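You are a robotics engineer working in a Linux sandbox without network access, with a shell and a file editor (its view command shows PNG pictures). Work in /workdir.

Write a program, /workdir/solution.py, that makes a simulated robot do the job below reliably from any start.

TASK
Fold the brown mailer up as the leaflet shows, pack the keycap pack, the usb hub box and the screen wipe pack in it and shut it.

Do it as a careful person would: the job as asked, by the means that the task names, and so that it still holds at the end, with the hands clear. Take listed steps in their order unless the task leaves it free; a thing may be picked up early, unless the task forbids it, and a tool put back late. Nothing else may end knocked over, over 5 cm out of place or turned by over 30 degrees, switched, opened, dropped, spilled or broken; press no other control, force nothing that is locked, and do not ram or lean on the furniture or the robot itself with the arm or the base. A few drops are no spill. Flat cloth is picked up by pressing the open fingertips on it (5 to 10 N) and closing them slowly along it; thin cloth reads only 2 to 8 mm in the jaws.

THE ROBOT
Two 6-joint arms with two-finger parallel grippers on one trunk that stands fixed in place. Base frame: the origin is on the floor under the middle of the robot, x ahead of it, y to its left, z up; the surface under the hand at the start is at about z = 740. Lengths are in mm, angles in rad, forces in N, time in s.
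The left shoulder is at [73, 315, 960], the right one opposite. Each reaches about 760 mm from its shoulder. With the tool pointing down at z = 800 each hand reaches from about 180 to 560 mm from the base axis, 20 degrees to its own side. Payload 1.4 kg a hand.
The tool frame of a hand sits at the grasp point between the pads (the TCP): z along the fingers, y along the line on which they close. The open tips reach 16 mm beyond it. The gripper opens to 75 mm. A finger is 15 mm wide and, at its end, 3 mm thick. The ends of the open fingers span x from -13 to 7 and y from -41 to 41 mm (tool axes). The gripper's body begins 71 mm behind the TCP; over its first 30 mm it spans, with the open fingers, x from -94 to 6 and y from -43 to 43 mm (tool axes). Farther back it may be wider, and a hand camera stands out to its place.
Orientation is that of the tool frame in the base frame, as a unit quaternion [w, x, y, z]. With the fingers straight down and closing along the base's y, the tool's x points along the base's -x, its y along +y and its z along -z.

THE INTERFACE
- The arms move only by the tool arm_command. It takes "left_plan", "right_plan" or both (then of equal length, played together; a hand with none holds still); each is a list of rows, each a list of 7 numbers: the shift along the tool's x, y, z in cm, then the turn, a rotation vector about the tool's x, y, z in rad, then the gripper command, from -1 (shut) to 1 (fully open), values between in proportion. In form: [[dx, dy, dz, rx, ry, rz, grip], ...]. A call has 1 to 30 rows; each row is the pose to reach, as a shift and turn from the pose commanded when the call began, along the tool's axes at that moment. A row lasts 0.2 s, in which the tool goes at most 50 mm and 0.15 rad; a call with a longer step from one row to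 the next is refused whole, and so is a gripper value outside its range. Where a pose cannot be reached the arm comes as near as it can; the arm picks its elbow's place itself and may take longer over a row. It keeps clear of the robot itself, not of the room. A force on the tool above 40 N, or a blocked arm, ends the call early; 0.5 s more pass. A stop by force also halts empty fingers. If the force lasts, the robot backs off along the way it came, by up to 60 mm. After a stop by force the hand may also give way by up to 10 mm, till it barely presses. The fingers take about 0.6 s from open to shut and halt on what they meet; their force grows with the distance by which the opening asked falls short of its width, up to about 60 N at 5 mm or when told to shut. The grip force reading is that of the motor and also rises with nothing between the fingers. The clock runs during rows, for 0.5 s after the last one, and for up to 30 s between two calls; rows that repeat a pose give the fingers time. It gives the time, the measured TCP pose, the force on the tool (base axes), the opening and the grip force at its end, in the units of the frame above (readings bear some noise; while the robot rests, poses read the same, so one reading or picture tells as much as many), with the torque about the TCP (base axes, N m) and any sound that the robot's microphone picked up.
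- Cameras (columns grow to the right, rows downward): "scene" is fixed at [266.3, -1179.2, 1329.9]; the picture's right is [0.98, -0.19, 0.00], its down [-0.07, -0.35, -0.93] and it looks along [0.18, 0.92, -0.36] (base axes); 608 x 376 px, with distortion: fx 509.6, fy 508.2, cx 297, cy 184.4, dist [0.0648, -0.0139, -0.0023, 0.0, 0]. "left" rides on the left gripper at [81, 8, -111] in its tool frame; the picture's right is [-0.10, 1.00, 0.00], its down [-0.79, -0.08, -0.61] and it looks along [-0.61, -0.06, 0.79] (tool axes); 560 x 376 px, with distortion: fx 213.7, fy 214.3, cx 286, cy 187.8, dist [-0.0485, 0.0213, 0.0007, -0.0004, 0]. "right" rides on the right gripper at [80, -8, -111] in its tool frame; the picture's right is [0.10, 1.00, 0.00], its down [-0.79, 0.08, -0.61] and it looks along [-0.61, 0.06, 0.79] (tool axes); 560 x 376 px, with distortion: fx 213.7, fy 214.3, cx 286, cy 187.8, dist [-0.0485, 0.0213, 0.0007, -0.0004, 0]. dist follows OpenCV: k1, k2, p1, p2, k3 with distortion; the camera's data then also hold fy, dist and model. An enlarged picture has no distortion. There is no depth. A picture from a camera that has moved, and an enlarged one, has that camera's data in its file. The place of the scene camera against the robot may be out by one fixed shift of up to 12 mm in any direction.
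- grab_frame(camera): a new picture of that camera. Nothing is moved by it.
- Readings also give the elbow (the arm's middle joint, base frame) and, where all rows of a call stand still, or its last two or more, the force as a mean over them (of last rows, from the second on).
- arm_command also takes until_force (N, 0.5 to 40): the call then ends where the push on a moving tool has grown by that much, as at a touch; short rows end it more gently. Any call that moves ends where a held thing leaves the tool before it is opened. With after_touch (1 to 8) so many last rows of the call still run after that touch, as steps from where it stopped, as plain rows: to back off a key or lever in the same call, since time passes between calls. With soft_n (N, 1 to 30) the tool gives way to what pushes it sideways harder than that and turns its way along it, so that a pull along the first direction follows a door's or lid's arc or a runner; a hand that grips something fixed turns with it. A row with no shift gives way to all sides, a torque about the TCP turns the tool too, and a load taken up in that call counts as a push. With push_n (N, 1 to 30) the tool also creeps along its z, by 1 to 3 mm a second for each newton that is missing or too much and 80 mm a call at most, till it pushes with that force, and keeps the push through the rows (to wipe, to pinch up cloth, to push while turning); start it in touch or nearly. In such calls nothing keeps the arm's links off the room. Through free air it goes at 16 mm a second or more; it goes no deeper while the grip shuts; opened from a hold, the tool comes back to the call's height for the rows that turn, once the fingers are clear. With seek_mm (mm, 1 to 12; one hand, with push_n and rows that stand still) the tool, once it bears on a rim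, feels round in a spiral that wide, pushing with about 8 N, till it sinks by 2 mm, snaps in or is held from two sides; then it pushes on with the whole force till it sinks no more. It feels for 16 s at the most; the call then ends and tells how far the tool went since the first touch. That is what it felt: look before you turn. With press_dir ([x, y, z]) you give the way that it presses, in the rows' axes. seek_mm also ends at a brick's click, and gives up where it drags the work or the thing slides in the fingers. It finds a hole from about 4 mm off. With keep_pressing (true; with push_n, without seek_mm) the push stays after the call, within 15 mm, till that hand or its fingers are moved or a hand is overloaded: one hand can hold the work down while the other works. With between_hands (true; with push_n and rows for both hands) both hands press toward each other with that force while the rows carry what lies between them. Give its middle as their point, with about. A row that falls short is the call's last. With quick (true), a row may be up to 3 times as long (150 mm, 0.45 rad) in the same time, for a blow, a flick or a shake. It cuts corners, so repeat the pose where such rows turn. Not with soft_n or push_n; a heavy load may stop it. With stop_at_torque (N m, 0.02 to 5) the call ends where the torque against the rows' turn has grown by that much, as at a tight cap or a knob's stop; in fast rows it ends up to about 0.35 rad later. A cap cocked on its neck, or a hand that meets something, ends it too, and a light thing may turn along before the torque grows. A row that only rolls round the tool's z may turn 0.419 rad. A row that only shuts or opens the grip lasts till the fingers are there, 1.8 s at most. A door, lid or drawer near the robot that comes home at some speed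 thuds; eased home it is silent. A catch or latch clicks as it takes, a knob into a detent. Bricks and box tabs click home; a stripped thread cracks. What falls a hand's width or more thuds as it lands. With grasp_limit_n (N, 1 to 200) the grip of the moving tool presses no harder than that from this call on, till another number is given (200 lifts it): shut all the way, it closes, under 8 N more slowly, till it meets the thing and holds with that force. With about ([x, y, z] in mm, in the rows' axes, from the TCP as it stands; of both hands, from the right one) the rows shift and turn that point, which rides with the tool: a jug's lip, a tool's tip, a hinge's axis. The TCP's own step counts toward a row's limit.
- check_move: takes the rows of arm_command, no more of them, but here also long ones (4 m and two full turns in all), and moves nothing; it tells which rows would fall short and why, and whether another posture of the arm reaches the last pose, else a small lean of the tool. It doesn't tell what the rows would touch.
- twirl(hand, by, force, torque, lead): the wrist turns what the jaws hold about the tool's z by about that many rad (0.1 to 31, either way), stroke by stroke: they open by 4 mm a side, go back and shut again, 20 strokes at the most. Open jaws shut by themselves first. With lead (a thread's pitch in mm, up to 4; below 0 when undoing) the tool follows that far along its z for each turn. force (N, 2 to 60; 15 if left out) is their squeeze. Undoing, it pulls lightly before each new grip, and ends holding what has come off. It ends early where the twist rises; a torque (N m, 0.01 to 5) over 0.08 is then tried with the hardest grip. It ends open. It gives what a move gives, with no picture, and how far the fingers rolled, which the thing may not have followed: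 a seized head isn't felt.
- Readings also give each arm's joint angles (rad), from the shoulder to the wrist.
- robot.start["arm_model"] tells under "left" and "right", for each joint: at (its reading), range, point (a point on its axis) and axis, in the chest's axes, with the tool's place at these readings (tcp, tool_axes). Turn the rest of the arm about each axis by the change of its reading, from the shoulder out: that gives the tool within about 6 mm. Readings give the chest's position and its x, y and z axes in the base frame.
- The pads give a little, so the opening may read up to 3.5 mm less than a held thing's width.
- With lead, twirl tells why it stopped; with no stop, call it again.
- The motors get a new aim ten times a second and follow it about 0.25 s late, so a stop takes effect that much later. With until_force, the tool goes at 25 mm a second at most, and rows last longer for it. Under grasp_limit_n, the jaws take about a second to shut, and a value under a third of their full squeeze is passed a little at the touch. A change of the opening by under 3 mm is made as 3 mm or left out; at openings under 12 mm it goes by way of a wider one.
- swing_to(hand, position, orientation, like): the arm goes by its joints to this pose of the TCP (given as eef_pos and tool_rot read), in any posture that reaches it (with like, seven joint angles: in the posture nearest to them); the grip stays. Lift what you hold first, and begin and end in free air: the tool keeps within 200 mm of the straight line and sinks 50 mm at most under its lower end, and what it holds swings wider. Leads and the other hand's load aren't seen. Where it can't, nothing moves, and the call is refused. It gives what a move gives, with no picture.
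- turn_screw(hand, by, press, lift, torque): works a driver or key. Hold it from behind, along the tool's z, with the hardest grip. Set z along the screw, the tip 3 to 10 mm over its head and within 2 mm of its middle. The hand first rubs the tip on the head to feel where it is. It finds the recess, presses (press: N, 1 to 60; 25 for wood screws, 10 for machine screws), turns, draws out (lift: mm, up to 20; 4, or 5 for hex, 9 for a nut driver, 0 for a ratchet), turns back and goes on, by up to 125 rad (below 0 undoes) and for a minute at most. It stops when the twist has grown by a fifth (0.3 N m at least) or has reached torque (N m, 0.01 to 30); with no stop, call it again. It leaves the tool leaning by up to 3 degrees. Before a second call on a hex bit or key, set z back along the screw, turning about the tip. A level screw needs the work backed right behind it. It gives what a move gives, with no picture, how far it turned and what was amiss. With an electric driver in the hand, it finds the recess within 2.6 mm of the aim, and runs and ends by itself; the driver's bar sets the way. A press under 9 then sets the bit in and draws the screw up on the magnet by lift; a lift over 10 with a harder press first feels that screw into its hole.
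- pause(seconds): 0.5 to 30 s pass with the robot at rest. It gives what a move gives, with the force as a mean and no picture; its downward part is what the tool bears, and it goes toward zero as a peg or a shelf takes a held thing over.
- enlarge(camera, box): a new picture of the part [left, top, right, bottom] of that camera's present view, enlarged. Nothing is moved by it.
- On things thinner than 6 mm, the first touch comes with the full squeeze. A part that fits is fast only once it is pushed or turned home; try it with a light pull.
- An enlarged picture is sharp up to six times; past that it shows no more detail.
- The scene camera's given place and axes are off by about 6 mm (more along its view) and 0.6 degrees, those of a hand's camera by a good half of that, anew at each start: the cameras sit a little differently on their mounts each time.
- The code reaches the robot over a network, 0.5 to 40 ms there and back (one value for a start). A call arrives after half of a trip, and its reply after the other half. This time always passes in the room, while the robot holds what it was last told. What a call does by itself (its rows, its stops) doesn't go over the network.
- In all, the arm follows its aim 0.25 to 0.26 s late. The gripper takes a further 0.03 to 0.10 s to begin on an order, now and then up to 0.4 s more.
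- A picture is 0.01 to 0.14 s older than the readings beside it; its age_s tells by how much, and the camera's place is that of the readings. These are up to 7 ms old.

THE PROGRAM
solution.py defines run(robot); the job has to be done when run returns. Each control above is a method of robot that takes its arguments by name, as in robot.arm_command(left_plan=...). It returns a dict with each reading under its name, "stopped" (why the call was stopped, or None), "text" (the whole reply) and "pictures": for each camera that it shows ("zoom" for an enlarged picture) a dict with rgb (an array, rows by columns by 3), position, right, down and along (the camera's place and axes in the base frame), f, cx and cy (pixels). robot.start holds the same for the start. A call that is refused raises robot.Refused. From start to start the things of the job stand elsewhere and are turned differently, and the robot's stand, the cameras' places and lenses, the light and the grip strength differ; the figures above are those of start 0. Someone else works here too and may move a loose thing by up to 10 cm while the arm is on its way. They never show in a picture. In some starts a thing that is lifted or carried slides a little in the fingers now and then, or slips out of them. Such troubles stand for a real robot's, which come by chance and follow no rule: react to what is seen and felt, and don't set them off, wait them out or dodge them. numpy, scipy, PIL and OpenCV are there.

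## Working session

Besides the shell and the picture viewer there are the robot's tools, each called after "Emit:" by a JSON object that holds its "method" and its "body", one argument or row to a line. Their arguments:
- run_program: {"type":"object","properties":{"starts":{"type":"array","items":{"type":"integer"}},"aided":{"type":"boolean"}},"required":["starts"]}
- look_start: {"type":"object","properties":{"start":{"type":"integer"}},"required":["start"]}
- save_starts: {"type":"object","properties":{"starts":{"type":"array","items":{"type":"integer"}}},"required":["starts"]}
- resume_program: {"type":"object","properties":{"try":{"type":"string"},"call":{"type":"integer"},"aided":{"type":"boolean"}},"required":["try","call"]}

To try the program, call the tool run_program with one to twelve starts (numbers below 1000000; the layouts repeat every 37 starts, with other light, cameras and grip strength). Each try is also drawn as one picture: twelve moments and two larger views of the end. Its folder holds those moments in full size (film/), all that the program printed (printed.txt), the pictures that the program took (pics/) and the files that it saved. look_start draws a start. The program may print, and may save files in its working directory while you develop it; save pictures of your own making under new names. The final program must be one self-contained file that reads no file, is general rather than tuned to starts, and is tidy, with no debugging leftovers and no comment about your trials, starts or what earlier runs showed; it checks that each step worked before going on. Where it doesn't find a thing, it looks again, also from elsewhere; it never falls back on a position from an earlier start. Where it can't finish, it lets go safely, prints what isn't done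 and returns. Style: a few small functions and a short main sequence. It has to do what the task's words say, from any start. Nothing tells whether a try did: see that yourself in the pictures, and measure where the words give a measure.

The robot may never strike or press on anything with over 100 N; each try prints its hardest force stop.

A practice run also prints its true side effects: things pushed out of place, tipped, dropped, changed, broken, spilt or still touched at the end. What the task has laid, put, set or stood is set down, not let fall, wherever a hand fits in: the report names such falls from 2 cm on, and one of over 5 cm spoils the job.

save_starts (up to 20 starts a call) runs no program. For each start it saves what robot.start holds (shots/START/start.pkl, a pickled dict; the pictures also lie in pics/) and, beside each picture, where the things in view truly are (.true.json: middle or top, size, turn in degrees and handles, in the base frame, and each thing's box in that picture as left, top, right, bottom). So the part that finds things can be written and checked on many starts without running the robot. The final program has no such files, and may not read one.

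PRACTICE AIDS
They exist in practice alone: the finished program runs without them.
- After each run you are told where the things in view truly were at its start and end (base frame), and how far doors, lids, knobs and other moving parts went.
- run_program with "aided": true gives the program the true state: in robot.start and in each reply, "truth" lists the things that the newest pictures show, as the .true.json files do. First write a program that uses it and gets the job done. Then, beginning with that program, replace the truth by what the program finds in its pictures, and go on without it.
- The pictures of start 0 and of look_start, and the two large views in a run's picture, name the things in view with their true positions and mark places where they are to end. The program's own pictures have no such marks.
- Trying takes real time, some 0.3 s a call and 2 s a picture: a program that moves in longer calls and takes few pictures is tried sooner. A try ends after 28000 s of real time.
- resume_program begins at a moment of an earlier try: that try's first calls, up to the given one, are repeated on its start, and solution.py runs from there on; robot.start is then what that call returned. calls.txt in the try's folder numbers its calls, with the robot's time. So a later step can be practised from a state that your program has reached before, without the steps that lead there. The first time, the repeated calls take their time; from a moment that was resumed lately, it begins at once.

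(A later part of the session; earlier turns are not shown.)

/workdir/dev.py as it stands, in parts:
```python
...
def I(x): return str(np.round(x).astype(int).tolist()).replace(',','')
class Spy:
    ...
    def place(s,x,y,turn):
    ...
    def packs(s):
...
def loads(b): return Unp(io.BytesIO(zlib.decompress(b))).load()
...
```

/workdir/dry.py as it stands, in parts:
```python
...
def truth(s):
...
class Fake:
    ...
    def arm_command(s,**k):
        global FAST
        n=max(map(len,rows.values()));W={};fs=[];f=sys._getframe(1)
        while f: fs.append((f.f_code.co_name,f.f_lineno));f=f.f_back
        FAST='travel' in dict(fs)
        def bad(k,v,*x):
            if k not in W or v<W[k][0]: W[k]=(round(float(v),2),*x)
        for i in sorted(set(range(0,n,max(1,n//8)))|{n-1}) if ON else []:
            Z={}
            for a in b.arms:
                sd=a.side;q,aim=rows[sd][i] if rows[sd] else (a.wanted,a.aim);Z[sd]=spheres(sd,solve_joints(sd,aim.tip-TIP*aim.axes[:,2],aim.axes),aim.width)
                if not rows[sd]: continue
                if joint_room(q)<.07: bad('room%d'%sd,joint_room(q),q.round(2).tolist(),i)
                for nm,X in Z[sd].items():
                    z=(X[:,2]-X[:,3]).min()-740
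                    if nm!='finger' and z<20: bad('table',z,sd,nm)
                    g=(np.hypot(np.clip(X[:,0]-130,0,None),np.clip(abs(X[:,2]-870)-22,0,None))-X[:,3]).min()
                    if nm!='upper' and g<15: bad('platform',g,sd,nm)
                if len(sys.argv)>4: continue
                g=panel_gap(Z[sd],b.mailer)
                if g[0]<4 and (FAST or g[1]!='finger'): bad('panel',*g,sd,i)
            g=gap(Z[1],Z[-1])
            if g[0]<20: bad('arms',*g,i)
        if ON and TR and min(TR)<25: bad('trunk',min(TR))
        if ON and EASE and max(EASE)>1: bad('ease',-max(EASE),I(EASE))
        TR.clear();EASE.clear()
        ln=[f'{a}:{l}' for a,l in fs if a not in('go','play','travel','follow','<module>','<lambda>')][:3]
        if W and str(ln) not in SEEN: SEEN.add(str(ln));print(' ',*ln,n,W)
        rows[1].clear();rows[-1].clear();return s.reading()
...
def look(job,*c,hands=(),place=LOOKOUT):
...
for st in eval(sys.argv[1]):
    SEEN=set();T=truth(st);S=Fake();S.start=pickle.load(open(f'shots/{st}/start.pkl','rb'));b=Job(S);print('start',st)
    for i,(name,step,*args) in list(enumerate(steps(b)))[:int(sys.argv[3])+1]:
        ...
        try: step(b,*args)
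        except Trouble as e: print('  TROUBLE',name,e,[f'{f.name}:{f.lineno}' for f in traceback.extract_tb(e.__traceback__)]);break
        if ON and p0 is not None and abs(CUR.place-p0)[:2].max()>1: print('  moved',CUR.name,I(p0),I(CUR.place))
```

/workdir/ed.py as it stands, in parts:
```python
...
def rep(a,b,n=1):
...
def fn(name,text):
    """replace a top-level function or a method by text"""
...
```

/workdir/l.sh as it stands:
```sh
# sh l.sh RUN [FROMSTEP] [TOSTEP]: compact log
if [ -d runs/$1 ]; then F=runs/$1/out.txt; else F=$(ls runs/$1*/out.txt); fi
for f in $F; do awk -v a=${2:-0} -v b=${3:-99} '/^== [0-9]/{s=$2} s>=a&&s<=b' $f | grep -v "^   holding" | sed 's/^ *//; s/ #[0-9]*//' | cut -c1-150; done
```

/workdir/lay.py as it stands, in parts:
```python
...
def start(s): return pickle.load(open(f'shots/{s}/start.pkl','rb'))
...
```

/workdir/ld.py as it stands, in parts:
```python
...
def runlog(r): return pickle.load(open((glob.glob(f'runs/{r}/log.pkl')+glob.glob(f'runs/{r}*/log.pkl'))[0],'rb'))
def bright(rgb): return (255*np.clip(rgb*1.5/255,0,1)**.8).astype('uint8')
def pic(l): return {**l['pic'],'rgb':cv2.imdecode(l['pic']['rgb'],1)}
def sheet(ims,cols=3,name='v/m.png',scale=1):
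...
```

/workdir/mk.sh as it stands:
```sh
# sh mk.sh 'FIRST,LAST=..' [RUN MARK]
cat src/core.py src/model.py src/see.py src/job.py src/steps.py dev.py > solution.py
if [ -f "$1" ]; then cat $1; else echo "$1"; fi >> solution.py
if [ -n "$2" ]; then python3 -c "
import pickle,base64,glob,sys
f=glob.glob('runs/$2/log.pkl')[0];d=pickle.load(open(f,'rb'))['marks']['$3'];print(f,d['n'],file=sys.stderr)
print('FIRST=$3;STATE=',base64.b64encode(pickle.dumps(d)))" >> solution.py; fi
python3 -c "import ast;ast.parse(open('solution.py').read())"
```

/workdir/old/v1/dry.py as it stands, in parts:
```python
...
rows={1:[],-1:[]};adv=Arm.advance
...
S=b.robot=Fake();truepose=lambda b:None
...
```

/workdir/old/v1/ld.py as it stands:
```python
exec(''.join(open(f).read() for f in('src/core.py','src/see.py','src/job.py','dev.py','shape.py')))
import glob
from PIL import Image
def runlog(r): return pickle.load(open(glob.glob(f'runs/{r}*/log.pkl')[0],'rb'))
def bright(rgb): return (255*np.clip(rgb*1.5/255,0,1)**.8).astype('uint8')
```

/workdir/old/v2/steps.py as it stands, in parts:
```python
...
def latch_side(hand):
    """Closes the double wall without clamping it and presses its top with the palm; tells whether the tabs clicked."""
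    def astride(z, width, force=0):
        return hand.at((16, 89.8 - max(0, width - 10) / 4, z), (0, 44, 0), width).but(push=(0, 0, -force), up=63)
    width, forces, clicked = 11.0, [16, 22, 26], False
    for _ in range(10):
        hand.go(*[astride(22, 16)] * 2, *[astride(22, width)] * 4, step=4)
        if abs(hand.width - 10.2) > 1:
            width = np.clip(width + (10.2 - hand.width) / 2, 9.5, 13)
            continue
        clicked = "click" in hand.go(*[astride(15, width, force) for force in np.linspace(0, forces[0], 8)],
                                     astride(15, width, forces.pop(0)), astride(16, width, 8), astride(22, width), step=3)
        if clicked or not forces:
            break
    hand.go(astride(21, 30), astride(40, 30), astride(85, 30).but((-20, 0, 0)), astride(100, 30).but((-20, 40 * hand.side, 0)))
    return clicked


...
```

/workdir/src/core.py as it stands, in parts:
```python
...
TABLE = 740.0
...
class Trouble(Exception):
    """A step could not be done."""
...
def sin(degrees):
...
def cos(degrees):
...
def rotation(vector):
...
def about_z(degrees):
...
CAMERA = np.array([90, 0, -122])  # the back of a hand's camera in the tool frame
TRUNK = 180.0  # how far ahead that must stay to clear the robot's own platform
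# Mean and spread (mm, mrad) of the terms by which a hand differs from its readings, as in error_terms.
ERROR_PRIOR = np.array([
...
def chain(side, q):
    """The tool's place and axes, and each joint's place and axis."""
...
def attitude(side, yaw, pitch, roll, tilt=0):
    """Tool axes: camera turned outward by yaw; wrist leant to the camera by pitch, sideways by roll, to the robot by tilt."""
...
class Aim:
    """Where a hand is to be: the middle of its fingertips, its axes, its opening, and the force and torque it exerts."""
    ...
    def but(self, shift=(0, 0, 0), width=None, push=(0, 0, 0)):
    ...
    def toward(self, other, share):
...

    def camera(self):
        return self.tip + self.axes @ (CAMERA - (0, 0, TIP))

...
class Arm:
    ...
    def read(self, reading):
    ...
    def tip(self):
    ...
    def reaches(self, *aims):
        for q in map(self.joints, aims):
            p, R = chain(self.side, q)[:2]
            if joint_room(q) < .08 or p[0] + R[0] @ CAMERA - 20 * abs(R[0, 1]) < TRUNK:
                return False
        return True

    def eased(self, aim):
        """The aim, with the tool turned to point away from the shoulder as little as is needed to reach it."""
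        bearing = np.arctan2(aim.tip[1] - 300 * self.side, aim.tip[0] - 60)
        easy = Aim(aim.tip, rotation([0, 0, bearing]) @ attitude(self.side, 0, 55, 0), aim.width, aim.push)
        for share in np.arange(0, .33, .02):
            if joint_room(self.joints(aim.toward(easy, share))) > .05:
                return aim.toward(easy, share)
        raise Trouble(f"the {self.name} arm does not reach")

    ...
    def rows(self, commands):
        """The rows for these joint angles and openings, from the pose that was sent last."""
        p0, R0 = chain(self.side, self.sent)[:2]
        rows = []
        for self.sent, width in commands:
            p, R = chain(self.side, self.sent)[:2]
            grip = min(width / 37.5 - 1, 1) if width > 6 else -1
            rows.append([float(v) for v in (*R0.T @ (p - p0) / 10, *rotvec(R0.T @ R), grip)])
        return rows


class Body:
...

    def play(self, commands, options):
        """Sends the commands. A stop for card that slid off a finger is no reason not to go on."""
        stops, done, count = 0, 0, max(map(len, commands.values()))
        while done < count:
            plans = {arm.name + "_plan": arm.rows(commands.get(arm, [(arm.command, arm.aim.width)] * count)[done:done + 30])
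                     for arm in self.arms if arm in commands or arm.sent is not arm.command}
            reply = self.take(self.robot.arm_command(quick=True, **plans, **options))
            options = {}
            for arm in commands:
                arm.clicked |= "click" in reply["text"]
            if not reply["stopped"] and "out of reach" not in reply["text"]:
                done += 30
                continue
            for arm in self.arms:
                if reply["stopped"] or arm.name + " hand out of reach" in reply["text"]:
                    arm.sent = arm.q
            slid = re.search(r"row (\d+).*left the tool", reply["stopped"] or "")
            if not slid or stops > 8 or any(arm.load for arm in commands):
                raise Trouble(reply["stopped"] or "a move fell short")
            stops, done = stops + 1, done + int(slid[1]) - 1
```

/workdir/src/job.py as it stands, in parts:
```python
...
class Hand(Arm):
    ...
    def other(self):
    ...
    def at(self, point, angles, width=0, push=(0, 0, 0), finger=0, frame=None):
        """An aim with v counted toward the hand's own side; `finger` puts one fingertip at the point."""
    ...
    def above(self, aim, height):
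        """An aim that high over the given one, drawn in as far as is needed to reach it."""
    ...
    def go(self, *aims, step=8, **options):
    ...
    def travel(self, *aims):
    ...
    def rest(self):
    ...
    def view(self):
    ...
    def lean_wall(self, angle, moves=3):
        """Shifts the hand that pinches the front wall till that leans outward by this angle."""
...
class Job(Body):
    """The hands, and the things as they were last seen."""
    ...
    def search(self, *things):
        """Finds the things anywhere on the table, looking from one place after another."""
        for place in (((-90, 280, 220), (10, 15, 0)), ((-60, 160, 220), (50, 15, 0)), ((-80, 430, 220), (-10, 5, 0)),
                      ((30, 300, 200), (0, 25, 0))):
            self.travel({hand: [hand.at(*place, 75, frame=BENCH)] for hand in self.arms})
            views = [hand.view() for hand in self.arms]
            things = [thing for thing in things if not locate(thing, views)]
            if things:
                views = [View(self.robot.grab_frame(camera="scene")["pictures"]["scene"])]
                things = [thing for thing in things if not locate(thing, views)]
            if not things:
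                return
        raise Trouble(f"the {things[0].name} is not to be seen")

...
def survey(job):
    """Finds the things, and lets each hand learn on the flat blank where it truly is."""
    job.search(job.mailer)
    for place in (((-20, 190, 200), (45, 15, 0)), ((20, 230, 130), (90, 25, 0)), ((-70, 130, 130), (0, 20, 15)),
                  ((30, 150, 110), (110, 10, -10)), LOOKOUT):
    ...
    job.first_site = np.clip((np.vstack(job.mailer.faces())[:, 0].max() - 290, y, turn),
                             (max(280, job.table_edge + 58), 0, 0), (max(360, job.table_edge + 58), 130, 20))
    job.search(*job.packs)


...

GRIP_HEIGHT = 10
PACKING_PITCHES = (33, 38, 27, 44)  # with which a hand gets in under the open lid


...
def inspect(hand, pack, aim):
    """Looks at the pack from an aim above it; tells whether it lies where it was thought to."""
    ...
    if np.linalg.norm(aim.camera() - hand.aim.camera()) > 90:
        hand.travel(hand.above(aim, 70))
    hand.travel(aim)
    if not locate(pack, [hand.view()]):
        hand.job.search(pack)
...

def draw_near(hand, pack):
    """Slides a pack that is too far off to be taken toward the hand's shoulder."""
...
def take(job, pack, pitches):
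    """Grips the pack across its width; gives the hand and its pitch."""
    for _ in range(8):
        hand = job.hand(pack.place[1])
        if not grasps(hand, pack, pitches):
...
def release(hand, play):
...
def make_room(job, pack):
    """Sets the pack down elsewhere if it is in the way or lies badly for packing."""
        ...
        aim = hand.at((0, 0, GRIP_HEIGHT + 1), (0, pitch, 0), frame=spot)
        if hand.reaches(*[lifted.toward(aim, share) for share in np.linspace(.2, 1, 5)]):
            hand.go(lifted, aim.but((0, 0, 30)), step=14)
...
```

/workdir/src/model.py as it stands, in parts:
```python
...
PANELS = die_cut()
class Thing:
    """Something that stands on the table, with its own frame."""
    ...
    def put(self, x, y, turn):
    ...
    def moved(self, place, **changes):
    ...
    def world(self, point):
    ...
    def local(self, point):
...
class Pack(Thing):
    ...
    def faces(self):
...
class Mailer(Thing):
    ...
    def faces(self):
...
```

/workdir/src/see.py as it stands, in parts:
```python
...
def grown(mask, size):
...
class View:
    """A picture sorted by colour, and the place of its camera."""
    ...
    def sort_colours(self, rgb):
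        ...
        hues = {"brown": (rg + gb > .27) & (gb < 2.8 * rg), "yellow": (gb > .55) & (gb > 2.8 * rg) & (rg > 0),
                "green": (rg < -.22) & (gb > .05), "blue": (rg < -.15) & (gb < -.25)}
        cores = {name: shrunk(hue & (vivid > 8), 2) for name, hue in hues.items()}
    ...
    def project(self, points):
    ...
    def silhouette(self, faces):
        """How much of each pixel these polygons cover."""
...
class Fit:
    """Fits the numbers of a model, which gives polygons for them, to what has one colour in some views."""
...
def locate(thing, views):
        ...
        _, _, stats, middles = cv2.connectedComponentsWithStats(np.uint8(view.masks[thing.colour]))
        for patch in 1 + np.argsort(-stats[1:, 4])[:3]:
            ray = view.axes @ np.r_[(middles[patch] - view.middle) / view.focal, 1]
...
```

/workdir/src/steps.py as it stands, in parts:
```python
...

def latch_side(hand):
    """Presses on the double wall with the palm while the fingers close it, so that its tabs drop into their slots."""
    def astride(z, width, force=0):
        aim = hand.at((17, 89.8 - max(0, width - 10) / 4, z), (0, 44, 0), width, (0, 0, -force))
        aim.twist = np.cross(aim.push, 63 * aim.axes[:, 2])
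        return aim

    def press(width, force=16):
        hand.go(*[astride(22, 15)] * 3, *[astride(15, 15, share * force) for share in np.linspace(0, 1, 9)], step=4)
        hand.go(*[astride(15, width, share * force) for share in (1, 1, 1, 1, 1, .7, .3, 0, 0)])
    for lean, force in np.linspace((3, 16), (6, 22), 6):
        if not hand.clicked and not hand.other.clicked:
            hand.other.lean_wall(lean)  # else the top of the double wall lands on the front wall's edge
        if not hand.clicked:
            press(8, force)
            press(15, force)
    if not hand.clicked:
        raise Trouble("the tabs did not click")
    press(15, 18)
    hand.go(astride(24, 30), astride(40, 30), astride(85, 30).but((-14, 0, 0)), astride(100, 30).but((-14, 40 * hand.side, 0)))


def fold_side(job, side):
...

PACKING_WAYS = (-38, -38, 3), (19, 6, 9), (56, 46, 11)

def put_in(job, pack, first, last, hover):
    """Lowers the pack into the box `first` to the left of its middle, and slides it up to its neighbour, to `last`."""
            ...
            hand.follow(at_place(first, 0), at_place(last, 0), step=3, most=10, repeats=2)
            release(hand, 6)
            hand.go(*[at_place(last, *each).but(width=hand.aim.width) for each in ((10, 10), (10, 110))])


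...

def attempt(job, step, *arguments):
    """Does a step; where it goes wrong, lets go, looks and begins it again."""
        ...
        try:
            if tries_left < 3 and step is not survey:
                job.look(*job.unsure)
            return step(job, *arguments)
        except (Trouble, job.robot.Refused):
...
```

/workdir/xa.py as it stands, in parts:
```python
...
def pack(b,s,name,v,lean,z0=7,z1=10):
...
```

```bash
cd /workdir && cat > e.py <<'E'
from ed import *
rep("(max(280, job.table_edge + 58), 0, 0)","(max(292, job.table_edge + 58), 0, 0)")
rep("PACKING_WAYS = (-38, -38, 3), (19, 6, 9), (56, 46, 11)","PACKING_WAYS = (-38, -38, 3), (19, 6.5, 9), (56, 48.5, 11)")
fn('grasps','''def others(job, pack):
    return [other for other in job.packs if other.name != pack.name]


def grasps(hand, pack, pitches=PACKING_PITCHES):
    """The pitches and turns at which the hand can take the pack, clear of the other things; the best first."""
    fingers = pack.world([(0, -40, 0), (0, 40, 0)])
    if any((abs(other.local(fingers)) < other.size / 2 + 12).all(1).any() for other in others(hand.job, pack)):
        return []
    found = []
    for pitch, turn in product(pitches, pack.place[2] + np.array([0, 180])):
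        aim = hand.at((0, 0, 7), (0, pitch, 0), frame=Thing(*pack.place[:2], turn))
        by_box = pitches == PACKING_PITCHES and abs(hand.job.mailer.local([aim.camera(), *fingers])[:, 1]).min() < 135
        if not by_box and hand.reaches(aim, aim.but((0, 0, 70))):
            found.append((pitch, turn))
    return found
'''.replace("abs(hand.job.mailer.local([aim.camera(), *fingers])[:, 1]).min()","min(abs(y) for _, y, _ in (aim.camera(), *fingers))"))
rep("""        hand.travel(hand.above(aim, 70))
    hand.travel(aim)
""","""        high = hand.above(aim, 70)
        hand.travel(hand.above(hand.aim, max(0, high.tip[2] - hand.aim.tip[2])))
        if not hand.reaches(*hand.aim.way_to(high)):
            hand.rest()
        hand.travel(high)
    hand.travel(aim)
""")
rep("""    def camera(self):
""","""    def way_to(self, other):
        return [self.toward(other, share) for share in np.linspace(.2, 1, 5)]

    def camera(self):
""")
rep("hand.reaches(*[lifted.toward(aim, share) for share in np.linspace(.2, 1, 5)])","hand.reaches(*lifted.way_to(aim))")
fn('draw_near','''def draw_clear(hand, pack):
    """Slides a pack that cannot be taken where it lies toward the middle of the hand's reach and away from the others."""
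    def drawback(way):
        gap = min(np.linalg.norm(pack.centre + way * share - other.centre) for other in others(job, pack) for share in (.5, 1))
        return np.linalg.norm(pack.centre + way - handy) + 4 * max(0, 110 - gap)
    job = hand.job
    handy = max(400, job.table_edge + 90), 340 * hand.side, TABLE
    ways = [about_z(turn) @ (80, 0, 0) for turn in range(0, 360, 20)]
    way = min((way for way in ways if way[0] > min(0, job.table_edge + 70 - pack.place[0])), key=drawback)
    for yaw, pitch in product((0, 45, 90), range(25, 60, 5)):
        aim = Aim(pack.world((0, 0, 70)), hand.bearing(pack.centre) @ attitude(hand.side, yaw, pitch, 0))
        if hand.reaches(aim, aim.but((0, 0, -55) - .2 * way), aim.but(1.15 * way)):
            break
    else:
        raise Trouble(f"the {pack.name} is out of reach")
    if inspect(hand, pack, aim):
        slide(job, pack, pack.place + way, {hand: ((0, 0, pack.size[2] + 3), aim.axes)})
''')
rep("            draw_near(hand, pack)","            draw_clear(hand, pack)")
rep("""    for _ in range(8):
        hand = job.hand(pack.place[1])""","""    for _ in range(10):
        hand = job.hand(pack.place[1])""")
rep("""        bearing = np.arctan2(aim.tip[1] - 300 * self.side, aim.tip[0] - 60)
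        easy = Aim(aim.tip, rotation([0, 0, bearing]) @ attitude""","""        easy = Aim(aim.tip, self.bearing(aim.tip) @ attitude""")
rep("""    def eased(self, aim):
""",'''    def bearing(self, point):
        """The turn from straight ahead to the way from the shoulder to the point."""
        return rotation([0, 0, np.arctan2(point[1] - 300 * self.side, point[0] - 60)])

    def eased(self, aim):
''')
rep("""        for self.sent, width in commands:
            p, R = chain(self.side, self.sent)[:2]
""","""        for q, width in commands:
            p, R = chain(self.side, q)[:2]
""")
fn('Body.play','''    def play(self, commands, options):
        """Sends the commands. A stop for card that slid off a finger is no reason not to go on."""
        stops, done, count = 0, 0, max(map(len, commands.values()))
        while done < count:
            parts = {arm: commands.get(arm, [(arm.command, arm.aim.width)] * count)[done:done + 30]
                     for arm in self.arms if arm in commands or arm.sent is not arm.command}
            plans = {arm.name + "_plan": arm.rows(part) for arm, part in parts.items()}
            reply = self.take(self.robot.arm_command(quick=True, **plans, **options))
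            options = {}
            for arm, part in parts.items():
                arm.sent = part[-1][0]
                arm.clicked |= arm in commands and "click" in reply["text"]
            if not reply["stopped"] and "out of reach" not in reply["text"]:
                done += 30
                continue
            for arm in self.arms:
                if reply["stopped"] or arm.name + " hand out of reach" in reply["text"]:
                    arm.sent = arm.q
            slid = re.search(r"row (\\d+).*left the tool", reply["stopped"] or "")
            if not slid or stops > 8 or any(arm.load for arm in commands):
                raise Trouble(reply["stopped"] or "a move fell short")
            stops, done = stops + 1, done + int(slid[1]) - 1
''')
rep("""            release(hand, 6)
""","""            release(hand, 6)
            pack.put(*job.mailer.world((4, last, 0))[:2], job.mailer.place[2])
""")
E
python3 e.py; cat > mc.py <<'E'
# Monte-Carlo of moved packs: python3 mc.py SEED N stage(room|pack)
import sys
seed,N,stage=int(sys.argv[1]),int(sys.argv[2]),sys.argv[3];sys.argv=['','[]','0','0']
exec(open('dry.py').read())
ac=Fake.arm_command
def arm_command(s,**k):
    for n,p in k.items():
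        if n.endswith('_plan'):
            p=np.vstack([np.zeros(7),p]);R=Rotation.from_rotvec(p[:,3:6])
            if np.linalg.norm(np.diff(p[:,:3],axis=0),axis=1).max()>15 or (R[:-1].inv()*R[1:]).magnitude().max()>.45: rows[1].clear();rows[-1].clear();raise Trouble('REFUSED')
    return ac(s,**k)
Fake.arm_command=arm_command
loc=locate
def locate(th,views):
    global MOVE
    if th is CUR and MOVE is not None: th.put(*MOVE);MOVE=None
    return loc(th,views)
sl=slide
def slide(job,th,*a):
    global NS
    NS+=1;sl(job,th,*a)
import io,contextlib
for n in range(seed,seed+N):
    rng=np.random.default_rng(n);st=rng.integers(37);k=rng.integers(3)
    SEEN=set();T=truth(st);S=Fake();S.start=pickle.load(open(f'shots/{st}/start.pkl','rb'));b=Job(S);ON=False;MOVE=CUR=None;NS=0;survey(b)
    for CUR in b.packs[:k if stage=='room' else 3]: make_room(b,CUR)
    CUR=b.packs[k]
    if stage=='pack':
        b.mailer.put(*b.site);b.mailer.folds.update(dict.fromkeys(PANELS,90.),base=0,lid=-13,tuck=60)
        for p in b.packs[:k]: p.put(*b.site)
    while 1:
        a=rng.uniform(0,360);m=CUR.place+[*rng.uniform(50,100)*np.array([cos(a),sin(a)]),rng.uniform(-20,20)]
        if m[0]>max(190,b.table_edge+20) and min(np.linalg.norm(m[:2]-o.place[:2]) for o in others(b,CUR))>65 and np.linalg.norm(np.vstack(b.mailer.faces())[:,:2]-m[:2],axis=1).min()>55: break
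    MOVE=m;p0=CUR.place;ON=True;NS=0;out=io.StringIO()
    with contextlib.redirect_stdout(out):
        try: put_in(b,CUR,*PACKING_WAYS[k]) if stage=='pack' else make_room(b,CUR)
        except Trouble as e: print('  TROUBLE',e,[f'{f.name}:{f.lineno}' for f in traceback.extract_tb(e.__traceback__)][1:5])
    L=[l for l in out.getvalue().split('\n') if l and ('take' in l or 'TROUBLE' in l or 'inspect' in l or 'draw' in l or stage=='room' or 'trunk' in l or 'room' in l)]
    if L or NS>2: print(n,'start',st,CUR.name[:3],I(p0),I(m),'slides',NS,*[l[:170] for l in L[:3]],sep=' ')
E
(python3 mc.py 0 60 pack > /tmp/a.txt &  python3 mc.py 100 60 room > /tmp/b.txt; wait); cut -c1-420 /tmp/a.txt; echo; cut -c1-420 /tmp/b.txt
```

```text
0 start 31 usb [489 380 -112] [483 432 -131] slides 0   arm_command:11 put_in:372 33 {'trunk': (24.21,)}
1 start 17 usb [500 300 -10] [554 282 8] slides 0   arm_command:11 put_in:372 30 {'trunk': (24.21,)}
2 start 30 scr [390 -384 -22] [363 -297 -38] slides 0   arm_command:11 put_in:372 23 {'trunk': (24.8,)}
3 start 30 scr [390 -384 -22] [397 -294 -19] slides 0   arm_command:11 put_in:372 23 {'trunk': (24.8,)}
4 start 26 key [340 460 20] [241 453 3] slides 0   arm_command:11 inspect:236 <genexpr>:271 5 {'trunk': (21.18,)}   TROUBLE the keycap pack is out of reach ['put_in:368', 'take:267', 'draw_clear:257']
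5 start 24 key [245 457 -69] [272 386 -78] slides 0   arm_command:11 put_in:372 28 {'trunk': (24.21,)}
6 start 16 usb [249 349 -95] [330 343 -88] slides 0   arm_command:11 put_in:372 27 {'trunk': (24.21,)}
7 start 34 usb [556 374 -171] [627 321 -182] slides 0   arm_command:11 put_in:372 35 {'trunk': (24.21,)}
8 start 26 scr [400 -356 120] [466 -361 132] slides 0   arm_command:11 put_in:372 28 {'trunk': (24.8,)}
9 start 15 key [327 544 -23] [309 622 -12] slides 2   arm_command:11 inspect:236 <genexpr>:271 5 {'trunk': (6.93,)}   arm_command:11 slide:176 slide:21 24 {'trunk': (18.4,)}   arm_command:11 put_in:372 32 {'trunk': (24.21,)}
11 start 4 scr [480 -300 10] [400 -300 -9] slides 0   arm_command:11 put_in:372 23 {'trunk': (24.8,)}
12 start 22 scr [393 -349 -38] [449 -369 -51] slides 0   arm_command:11 put_in:372 28 {'trunk': (24.8,)}
13 start 33 key [480 300 -10] [536 229 -20] slides 0   arm_command:11 put_in:372 26 {'trunk': (24.21,)}
14 start 5 key [299 450 86] [244 515 100] slides 0   arm_command:11 inspect:236 <genexpr>:271 5 {'trunk': (24.27,)}   arm_command:11 take:273 put_in:368 2 {'trunk': (24.02,)}   arm_command:11 take:274 put_in:368 7 {'trunk': (23.15,)}
15 start 34 key [434 484 -12] [461 422 -30] slides 0   arm_command:11 put_in:372 30 {'trunk': (24.21,)}
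16 start 19 usb [501 441 -42] [451 464 -48] slides 0   arm_command:11 put_in:372 34 {'trunk': (24.21,)}
18 start 33 usb [320 420 -35] [307 357 -52] slides 0   arm_command:11 inspect:236 <genexpr>:271 5 {'trunk': (16.86,)}   arm_command:11 put_in:372 28 {'trunk': (24.21,)}
19 start 21 usb [517 360 -142] [574 331 -160] slides 0   arm_command:11 put_in:372 33 {'trunk': (24.21,)}
20 start 33 scr [280 -300 60] [226 -286 61] slides 1   arm_command:11 inspect:236 <genexpr>:271 5 {'trunk': (19.5,)}   arm_command:11 inspect:236 draw_clear:258 6 {'trunk': (9.61,)}   arm_command:11 slide:174 slide:21 4 {'trunk': (15.12,)}
21 start 11 key [573 384 118] [506 331 102] slides 0   arm_command:11 put_in:372 27 {'trunk': (24.21,)}
23 start 1 key [320 400 -39] [284 356 -54] slides 0   arm_command:11 inspect:236 <genexpr>:271 5 {'trunk': (22.19,)}   arm_command:11 take:273 put_in:368 2 {'trunk': (13.4,)}   arm_command:11 take:274 put_in:368 7 {'trunk': (11.53,)}
24 start 14 scr [459 -332 -82] [394 -288 -82] slides 0   arm_command:11 put_in:372 24 {'trunk': (24.8,)}
25 start 18 scr [480 -300 10] [541 -300 5] slides 0   arm_command:11 put_in:372 29 {'trunk': (24.8,)}
26 start 31 usb [489 380 -112] [494 433 -103] slides 0   arm_command:11 put_in:372 34 {'trunk': (24.21,)}
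27 start 0 key [545 467 97] [523 519 90] slides 0   arm_command:11 put_in:372 37 {'trunk': (24.21,)}
28 start 24 key [245 457 -69] [311 399 -88] slides 0   arm_command:11 put_in:372 28 {'trunk': (24.21,)}
29 start 34 scr [499 -349 -117] [423 -352 -126] slides 0   arm_command:11 put_in:372 26 {'trunk': (24.8,)}
30 start 3 scr [439 -396 -138] [390 -372 -134] slides 0   arm_command:11 put_in:372 27 {'trunk': (24.8,)}
31 start 20 key [401 360 0] [477 395 -1] slides 0   arm_command:11 put_in:372 29 {'trunk': (24.21,)}
32 start 32 scr [400 -458 -153] [338 -488 -160] slides 0   arm_command:11 inspect:236 <genexpr>:271 5 {'trunk': (20.6,)}   arm_command:11 take:273 put_in:368 2 {'trunk': (18.02,)}   arm_command:11 take:274 put_in:368 7 {'trunk': (17.44,)}
33 start 32 usb [566 328 76] [479 288 66] slides 0   arm_command:11 put_in:372 26 {'trunk': (24.21,)}
34 start 2 scr [433 -435 17] [476 -480 23] slides 0   arm_command:11 put_in:372 35 {'trunk': (24.8,)}
35 start 3 usb [545 299 -90] [586 328 -92] slides 1   arm_command:11 put_in:372 28 {'trunk': (24.21,)}
36 start 14 scr [459 -332 -82] [383 -275 -86] slides 0   arm_command:11 put_in:372 25 {'trunk': (24.8,)}
37 start 5 key [299 450 86] [271 405 94] slides 0   arm_command:11 put_in:372 30 {'trunk': (24.21,)}
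38 start 9 usb [540 300 -10] [540 386 -5] slides 0   arm_command:11 put_in:372 33 {'trunk': (24.21,)}
39 start 36 usb [352 497 -47] [297 483 -55] slides 0   arm_command:11 inspect:236 <genexpr>:271 5 {'trunk': (18.12,)}   arm_command:11 take:273 put_in:368 2 {'trunk': (19.6,)}   arm_command:11 take:274 put_in:368 7 {'trunk': (18.55,)}
40 start 20 key [401 360 0] [367 269 -18] slides 0   arm_command:11 put_in:372 20 {'trunk': (24.21,)}
41 start 24 key [245 457 -69] [251 401 -56] slides 0   arm_command:11 inspect:236 <genexpr>:271 5 {'trunk': (19.88,)}   arm_command:11 take:273 put_in:368 2 {'trunk': (19.55,)}   arm_command:11 take:274 put_in:368 7 {'trunk': (20.08,)}
42 start 3 key [420 360 -1] [334 395 7] slides 0   arm_command:11 inspect:236 <genexpr>:271 6 {'trunk': (10.7,)}   arm_command:11 take:273 put_in:368 2 {'trunk': (11.4,)}   arm_command:11 take:274 put_in:368 7 {'trunk': (10.88,)}
43 start 18 usb [380 500 22] [429 514 36] slides 0   arm_command:11 put_in:372 37 {'trunk': (24.21,)}
44 start 24 scr [280 -300 60] [276 -230 79] slides 0   arm_command:11 inspect:236 <genexpr>:271 5 {'trunk': (19.5,)}   arm_command:11 put_in:372 23 {'trunk': (24.8,)}
45 start 34 usb [556 374 -171] [469 358 -159] slides 0   arm_command:11 put_in:372 29 {'trunk': (24.21,)}
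46 start 18 key [500 440 8] [556 470 13] slides 0   arm_command:11 put_in:372 36 {'trunk': (24.21,)}
47 start 3 key [420 360 -1] [422 287 -16] slides 0   arm_command:11 put_in:372 22 {'trunk': (24.21,)}
48 start 4 usb [434 449 -98] [372 406 -90] slides 0   arm_command:11 put_in:372 30 {'trunk': (24.21,)}
49 start 1 usb [540 340 -5] [482 302 0] slides 0   arm_command:11 put_in:372 27 {'trunk': (24.21,)}
51 start 14 key [450 319 -15] [428 378 -26] slides 0   arm_command:11 put_in:372 27 {'trunk': (24.21,)}
52 start 35 usb [655 256 149] [587 222 129] slides 0   arm_command:11 put_in:372 31 {'trunk': (24.21,)}
54 start 11 scr [535 -260 15] [481 -266 18] slides 0   arm_command:11 put_in:372 25 {'trunk': (24.8,)}
55 start 35 key [504 336 -79] [546 292 -90] slides 0   arm_command:11 put_in:372 28 {'trunk': (24.21,)}
56 start 13 key [276 456 101] [374 466 110] slides 0   arm_command:11 put_in:372 32 {'trunk': (24.21,)}
57 start 2 key [555 260 -15] [465 278 -21] slides 0   arm_command:11 put_in:372 23 {'trunk': (24.21,)}
58 start 18 scr [480 -300 10] [525 -343 -2] slides 0   arm_command:11 put_in:372 30 {'trunk': (24.8,)}
59 start 29 usb [381 380 4] [407 330 -1] slides 0   arm_command:11 put_in:372 26 {'trunk': (24.21,)}

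104 start 26 key [310 457 155] [288 400 140] slides 0   arm_command:11 inspect:236 <genexpr>:271 5 {'trunk': (21.08,)}   arm_command:11 take:273 make_room:313 2 {'trunk': (14.01,)}   arm_command:11 take:274 make_room:313 7 {'trunk': (12.88,)}
110 start 22 key [312 177 174] [318 271 157] slides 0   arm_command:11 inspect:236 <genexpr>:271 5 {'trunk': (18.2,)}   arm_command:11 take:273 make_room:313 2 {'trunk': (11.54,)}   arm_command:11 take:274 make_room:313 7 {'trunk': (11.43,)}
113 start 10 scr [345 -249 -147] [265 -243 -156] slides 0   arm_command:11 inspect:236 <genexpr>:271 5 {'trunk': (13.5,)}   arm_command:11 take:273 make_room:313 2 {'trunk': (13.22,)}   arm_command:11 take:274 make_room:313 7 {'trunk': (12.71,)}
124 start 32 key [303 219 -98] [275 270 -78] slides 0   arm_command:11 make_room:319 4 {'trunk': (24.66,)}   arm_command:11 release:287 make_room:322 3 {'trunk': (24.64,)}
132 start 31 scr [314 -271 34] [343 -353 49] slides 0   arm_command:11 inspect:236 <genexpr>:271 5 {'trunk': (19.11,)}
137 start 18 key [248 448 -40] [237 518 -35] slides 0   arm_command:11 inspect:236 <genexpr>:271 5 {'trunk': (-1.31,)}   arm_command:11 take:273 make_room:313 2 {'trunk': (-1.55,)}   arm_command:11 take:274 make_room:313 7 {'trunk': (-2.91,)}
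138 start 23 usb [230 393 49] [247 317 67] slides 0   arm_command:11 inspect:236 <genexpr>:271 5 {'trunk': (14.57,)}   arm_command:11 take:273 make_room:313 2 {'trunk': (12.37,)}   arm_command:11 take:274 make_room:313 7 {'trunk': (8.25,)}
153 start 25 key [276 275 6] [223 260 20] slides 0   arm_command:11 take:273 make_room:313 2 {'trunk': (22.95,)}   arm_command:11 take:274 make_room:313 7 {'trunk': (22.91,)}
154 start 11 usb [390 382 26] [308 438 40] slides 0   arm_command:11 inspect:236 <genexpr>:271 6 {'trunk': (20.83,)}   arm_command:11 take:273 make_room:313 2 {'trunk': (16.42,)}   arm_command:11 take:274 make_room:313 7 {'trunk': (15.73,)}
157 start 1 scr [311 -206 -58] [356 -259 -70] slides 0   arm_command:11 make_room:318 26 {'trunk': (4.83,)}
```

```bash
cd /workdir && cat > e.py <<'E'
from ed import *
fn('Arm.bearing','''    def bearing(self, point):
        """The yaw at which a tool at this point has its camera toward the shoulder."""
        return np.degrees(np.arctan2(300 - point[1] * self.side, point[0] - 60))
''')
rep("self.bearing(aim.tip) @ attitude(self.side, 0, 55, 0)","attitude(self.side, self.bearing(aim.tip), 55, 0)")
rep("""    for yaw, pitch in product((0, 45, 90), range(25, 60, 5)):
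        aim = Aim(pack.world((0, 0, 70)), hand.bearing(pack.centre) @ attitude(hand.side, yaw, pitch, 0))
        if hand.reaches(aim, aim.but((0, 0, -55) - .2 * way), aim.but(1.15 * way)):
""","""    for tilt, yaw, pitch in product((0, -15, -30), (hand.bearing(pack.centre), 45, 90, -90), range(25, 60, 5)):
        aim = Aim(pack.world((0, 0, 70)), attitude(hand.side, yaw, pitch, 0, tilt))
        if abs(aim.camera()[1]) > BESIDE_BOX and hand.reaches(aim, aim.but((0, 0, -55) - .2 * way), aim.but(1.15 * way)):
""")
rep("for _, y, _ in (aim.camera(), *fingers)) < 135","for _, y, _ in (aim.camera(), *fingers)) < BESIDE_BOX")
rep("GRIP_HEIGHT = 10\n","GRIP_HEIGHT = 10\nBESIDE_BOX = 135  # how far to the side fingers and camera are clear of the folded box\n")
rep("""TRUNK = 180.0  # how far ahead that must stay to clear the robot's own platform
""","""HULL = np.array([CAMERA + (0, 20, 0), CAMERA - (0, 20, 0), *product((6, -94), (-45, 45), (-71, -120))])
TRUNK = 180.0  # how far ahead a hand's hull must stay to clear the robot's own platform
""")
rep("p[0] + R[0] @ CAMERA - 20 * abs(R[0, 1]) < TRUNK","p[0] + (HULL @ R[0]).min() < TRUNK")
E
python3 e.py; sed -i "s/min(TR)<25/min(TR)<8/; s/if joint_room(q)<.07/if joint_room(q)<.03/" dry.py; sed -i "s/l\[:170\] for l in L\[:3\]/l.replace('arm_command:11','')[:130] for l in L[-2:]/" mc.py
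(python3 mc.py 0 150 pack > /tmp/a.txt &  python3 mc.py 200 250 room > /tmp/b.txt; wait); wc -l /tmp/a.txt /tmp/b.txt; cut -c1-260 /tmp/a.txt | head -12; echo; cut -c1-260 /tmp/b.txt | head -20
```

```text
  3 /tmp/a.txt
  0 /tmp/b.txt
  3 total
9 start 15 key [327 544 -23] [309 622 -12] slides 2    inspect:237 <genexpr>:272 5 {'trunk': (6.93,)}
97 start 5 key [299 450 86] [230 481 105] slides 0    take:274 put_in:368 2 {'trunk': (7.92,)}    take:275 put_in:368 7 {'trunk': (7.92,)}
119 start 15 key [327 544 -23] [317 454 -37] slides 0    inspect:237 <genexpr>:272 5 {'trunk': (6.93,)}
```

```bash
cd /workdir && cat > t23.py <<'E'
exec(open('ld.py').read())
d=runlog('099_start16');L=[l for l in d['log'] if 34<l['n']<60 and l['cam'] in('left','scene')]
print([(l['n'],l['cam']) for l in L])
ims=[]
for l in [l for l in L if l['cam']=='left'][:4]+[l for l in L if l['cam']=='scene'][:1]:
    v=View(pic(l));im=bright(pic(l)['rgb']).copy()
    cs,_=cv2.findContours(np.uint8(v.masks['green']),0,1);cv2.drawContours(im,cs,-1,(255,0,0),1);ims.append(im)
sheet(ims,3,scale=.75)
E
python3 t23.py; sh l.sh 099_start16 0 0 | grep locate
```

```text
[(38, 'left'), (41, 'scene'), (44, 'left'), (47, 'scene'), (50, 'left'), (53, 'scene'), (56, 'left'), (59, 'scene')]
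locate mailer True [344 22 -31] 
locate screen True [283 -367 -97] err[10.5  0.2  1.3]
locate usb hu False [0 0 0] 
locate keycap True [427 435 72] err[ 1.5  0.2 -0.6]
locate usb hu False [0 0 0] 
locate usb hu False [0 0 0] 
locate usb hu False [0 0 0] 
locate usb hu False [0 0 0] 
locate usb hu False [0 0 0] 
locate usb hu False [0 0 0] 
locate usb hu False [0 0 0] 
locate mailer True [343 23 -31] 
locate screen True [285 -367 83] err[11.5 -0.4  1.1]
locate usb hu False [0 0 0] 
locate keycap True [426 437 73] err[0.7 1.6 0.3]
locate usb hu False [0 0 0] 
locate usb hu True [248 345 -94] err[-0.7 -3.6  0.7]
```

View /workdir/v/m.png

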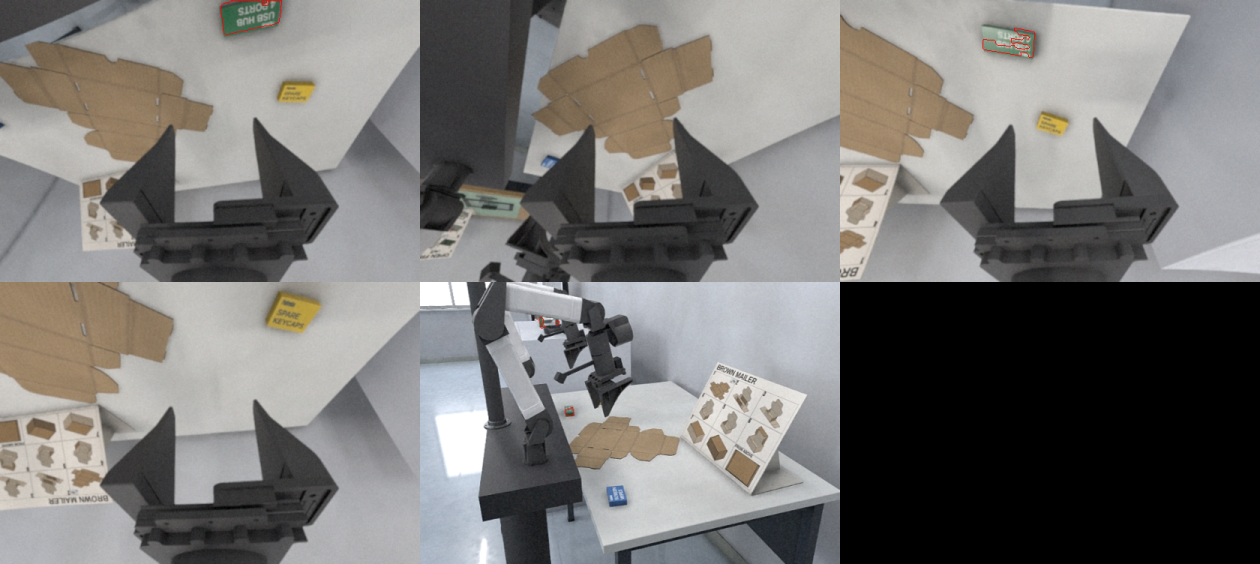

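```bash
cd /workdir && cat > t24.py <<'E'
# detection rate of packs on the start pictures (all layouts) and logged survey/inspect pictures
exec(open('ld.py').read())
import json
def cases():
    for f in sorted(glob.glob('runs/08[46]*/log.pkl')+glob.glob('runs/099*/log.pkl')+glob.glob('runs/1*/log.pkl'))[int(sys.argv[1])::2]:
        d=pickle.load(open(f,'rb'))
        if '4' not in d['marks'] or '0' not in d['marks']: continue
        for l in d['log']:
            if l['cam']!='scene' and l['T'] and (l['n']<8 or 36<l['n']<d['marks']['4']['n']):
                b=loads(l['state']);h=b.hand(1 if l['cam']=='left' else -1);b.wait=lambda t:0;b.robot=types.SimpleNamespace(grab_frame=lambda camera:{'pictures':{camera:pic(l)}})
                yield f[5:-8],l,h.view(),b
n=ok=fp=0;bad=[];E=[]
for r,l,v,b in cases():
    g=getattr(b,'gauge',(Thing(),Thing()))
    for p in b.packs:
        t=l['T'].get(p.name)
        if not t: continue
        q=np.r_[g[1].world(g[0].local(np.r_[t['centre'][:2],740]))[:2],t['yaw']-g[0].place[2]+g[1].place[2]];tp=p.moved(q);s=v.silhouette(tp.faces())>.5
        px=v.project(tp.faces().reshape(-1,3));full=(px>8).all() and (px<(552,368)).all() and s.sum()>300 and (v.masks['robot']&grown(s,9)).sum()<5
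        f=locate(p,[v]);e=p.place-q;e[2]=(e[2]+90)%180-90
        if f and np.abs(e[:2]).max()>45: fp+=1;print('FP',r,l['n'],p.name,I(e))
        if full:
            n+=1;ok+=f
            if not f: bad.append((r,l['n'],p.name[:3]))
            elif s.sum()>3000: E.append(e)
print(n,ok,fp,bad,'close rms',np.sqrt(np.mean(np.square(E),0)),np.abs(E).max(0))
E
time (python3 t24.py 0 & python3 t24.py 1; wait)
cat > e.py <<'E'
from ed import *
rep('''"green": (rg < -.22) & (gb > .05), "blue": (rg < -.15) & (gb < -.25)}''','''"green": (rg < -.13) & (gb > .04), "blue": (rg < -.1) & (gb < -.18)}''')
E
python3 e.py; (python3 t24.py 0 & python3 t24.py 1; wait)
```

```text
FP 084_start38 3 screen wipe pack [67 -16 4]
FP 084_start38 3 usb hub box [78 19 6]
FP 084_start38 5 usb hub box [51 40 21]
FP 084_start43 3 screen wipe pack [54 13 5]
FP 084_start43 38 screen wipe pack [61 18 2]
FP 086_start20 5 usb hub box [-31 46 -1]
FP 086_start3 3 screen wipe pack [-45 48 -14]
FP 099_start10 3 usb hub box [45 -19 -4]
FP 099_start12 5 usb hub box [47 67 3]
FP 099_start5 5 usb hub box [42 89 3]
FP 099_start8 5 usb hub box [85 58 -4]
35 34 11 [('099_start10', 44, 'key')] close rms [1.6 2.2 0.3] [1.8 2.6 0.3]
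FP 086_start38 3 screen wipe pack [67 -16 4]
FP 086_start38 3 usb hub box [78 19 6]
FP 086_start38 5 usb hub box [51 40 21]
FP 086_start43 3 screen wipe pack [54 13 5]
FP 086_start43 38 screen wipe pack [60 20 0]
FP 099_start11 3 screen wipe pack [48 -61 -10]
FP 099_start11 5 keycap pack [-54 -6 12]
FP 099_start11 40 keycap pack [-45 16 4]
60 57 8 [('086_start27', 3, 'scr'), ('099_start11', 38, 'scr'), ('099_start16', 72, 'scr')] close rms [3.5 1.8 0.5] [5.8 2.6 0.8]
FP 084_start38 3 screen wipe pack [68 -17 3]
FP 084_start38 3 usb hub box [78 19 6]
FP 084_start38 5 usb hub box [52 40 -2]
FP 084_start43 3 screen wipe pack [57 11 -1]
FP 084_start43 38 screen wipe pack [60 17 -2]
FP 086_start20 5 usb hub box [-31 46 -1]
FP 086_start3 3 screen wipe pack [-43 47 -15]
FP 086_start4 5 usb hub box [45 95 -2]
FP 099_start12 5 usb hub box [47 67 2]
FP 099_start5 5 usb hub box [42 86 0]
FP 099_start8 5 usb hub box [85 60 2]
35 34 11 [('099_start10', 44, 'key')] close rms [1.6 2.2 0.3] [1.8 2.6 0.3]
FP 086_start38 3 screen wipe pack [68 -17 3]
FP 086_start38 3 usb hub box [78 19 6]
FP 086_start38 5 usb hub box [52 40 -2]
FP 086_start43 3 screen wipe pack [57 11 -1]
FP 086_start43 38 screen wipe pack [60 17 3]
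FP 099_start11 3 screen wipe pack [52 -66 -11]
FP 099_start11 5 keycap pack [-54 -6 12]
FP 099_start11 40 keycap pack [-45 16 4]
60 59 8 [('086_start27', 3, 'scr')] close rms [3.5 1.8 0.4] [5.7 2.6 0.8]
real	0m13.820s
user	0m25.713s
sys	0m0.905s
```

```bash
cd /workdir && sed -i "s/fp+=1;print('FP',r,l\['n'\],p.name,I(e))/fp+=np.abs(e[:2]).max()>120/" t24.py && cat > t23.py <<'E'
exec(open('ld.py').read())
ims=[]
for r,n,k in eval(sys.argv[1]):
    l=[l for l in runlog(r)['log'] if l['n']==n][0];b=loads(l['state']);h=b.hand(1 if l['cam']=='left' else -1);b.wait=lambda t:0;b.robot=types.SimpleNamespace(grab_frame=lambda camera:{'pictures':{camera:pic(l)}})
    v=h.view();im=bright(pic(l)['rgb']).copy();p=b.packs[k];A=[];ag=Fit.agreement;Fit.agreement=lambda f:A.append(round(float(ag(f)),2)) or ag(f);print(r,n,locate(p,[v]),A);Fit.agreement=ag
    cs,_=cv2.findContours(np.uint8(v.masks[p.colour]),1,1);cv2.drawContours(im,cs,-1,(255,0,0),1);ims.append(im)
sheet(ims,3,scale=.75)
E
python3 t23.py "('099_start16',50,1),('099_start10',44,2),('086_start27',3,0)"
```

```text
099_start16 50 True [0.9, 0.9]
099_start10 44 False [0.51]
086_start27 3 False [0.62]
```

View /workdir/v/m.png

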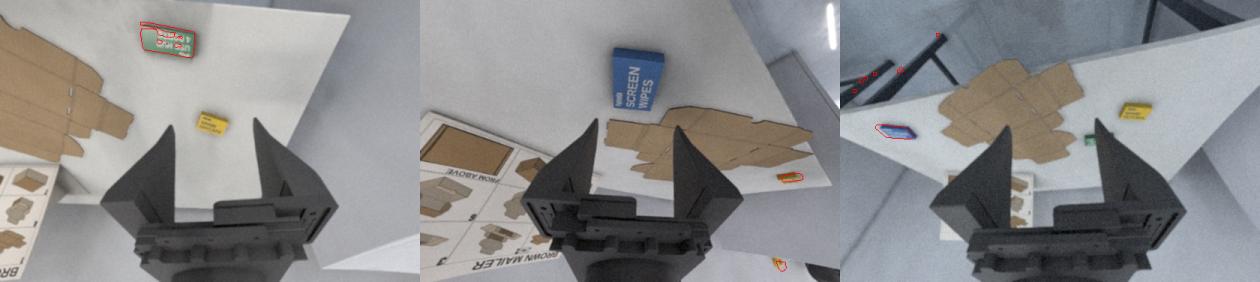

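```bash
cd /workdir && cat > e.py <<'E'
from ed import *
fn('latch_side','''def latch_side(hand):
    """Presses on the double wall with the palm while the fingers close it, so that its tabs drop into their slots."""
    def astride(z, width, force=0):
        aim = hand.at((22, 89.8 - max(0, width - 10) / 4, z), (0, 44, 0), width, (0, 0, -force))
        aim.twist = np.cross(aim.push, 63 * aim.axes[:, 2])
        return aim

    def press(force, width=15, then=15):
        hand.go(*[astride(23, 15)] * 3, *[astride(19, width)] * 4,
                *[astride(15, width, share * force) for share in np.linspace(0, 1, 9)], step=4)
        hand.go(*[astride(15, then, share * force) for share in (1, 1, 1, 1, 1, .7, .3, 0, 0)])
    for tries in range(8):
        if not hand.clicked and not hand.other.clicked:
            hand.other.lean_wall(3 + .4 * tries)  # else the top of the double wall lands on the front wall's edge
        if not hand.clicked:
            press(17 + .6 * tries, *((9.6, 9.6) if tries % 2 else (15, 8)))
            press(18)
    if not hand.clicked:
        raise Trouble("the tabs did not click")
    press(20)
    hand.go(astride(24, 30), astride(40, 30), astride(85, 30).but((-19, 0, 0)), astride(100, 30).but((-19, 40 * hand.side, 0)))
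''')
rep("""((30, 300, 200), (0, 25, 0))):""","""((30, 300, 200), (0, 25, 0)), ((-80, 260, 210), (0, 0, 0)), ((20, 470, 200), (-25, 20, 0))):""")
rep("np.argsort(-stats[1:, 4])[:3]","np.argsort(-stats[1:, 4])[:5]")
rep("""            if tries_left < 3 and step is not survey:
                job.look(*job.unsure)
""","""            if tries_left < 3 and step is not survey:
                look_again(job)
""")
rep("""def attempt(job""",'''def look_again(job):
    """Looks at what was last worked on; a mailer that is not where it was is searched for."""
    try:
        job.look(*job.unsure)
    except Trouble:
        job.search(job.mailer)
        job.look(*job.unsure)


def attempt(job''')
E
python3 e.py; python3 dry.py '[0,27]' 0 15 q | cut -c1-200; sh mk.sh "LAST=15"
```

```text
start 0
  moved screen wipe pack [451 -262 -85] [475 -300 10]
  moved screen wipe pack [475 -300 10] [394 -38 0]
  moved usb hub box [441 410 167] [394 6 0]
  moved keycap pack [545 467 97] [394 48 0]
  lower_lid:393 shut:408 10 {'ease': (-1.22, '[0 0 0 0 1]')}
start 27
  moved screen wipe pack [429 -260 69] [491 -300 10]
  moved usb hub box [599 349 87] [391 520 24]
  moved screen wipe pack [491 -300 10] [408 -38 0]
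  moved usb hub box [391 520 24] [408 6 0]
  moved keycap pack [496 443 73] [408 48 0]
  lower_lid:393 shut:408 10 {'ease': (-4.93, '[0 0 1 4 5]')}
```

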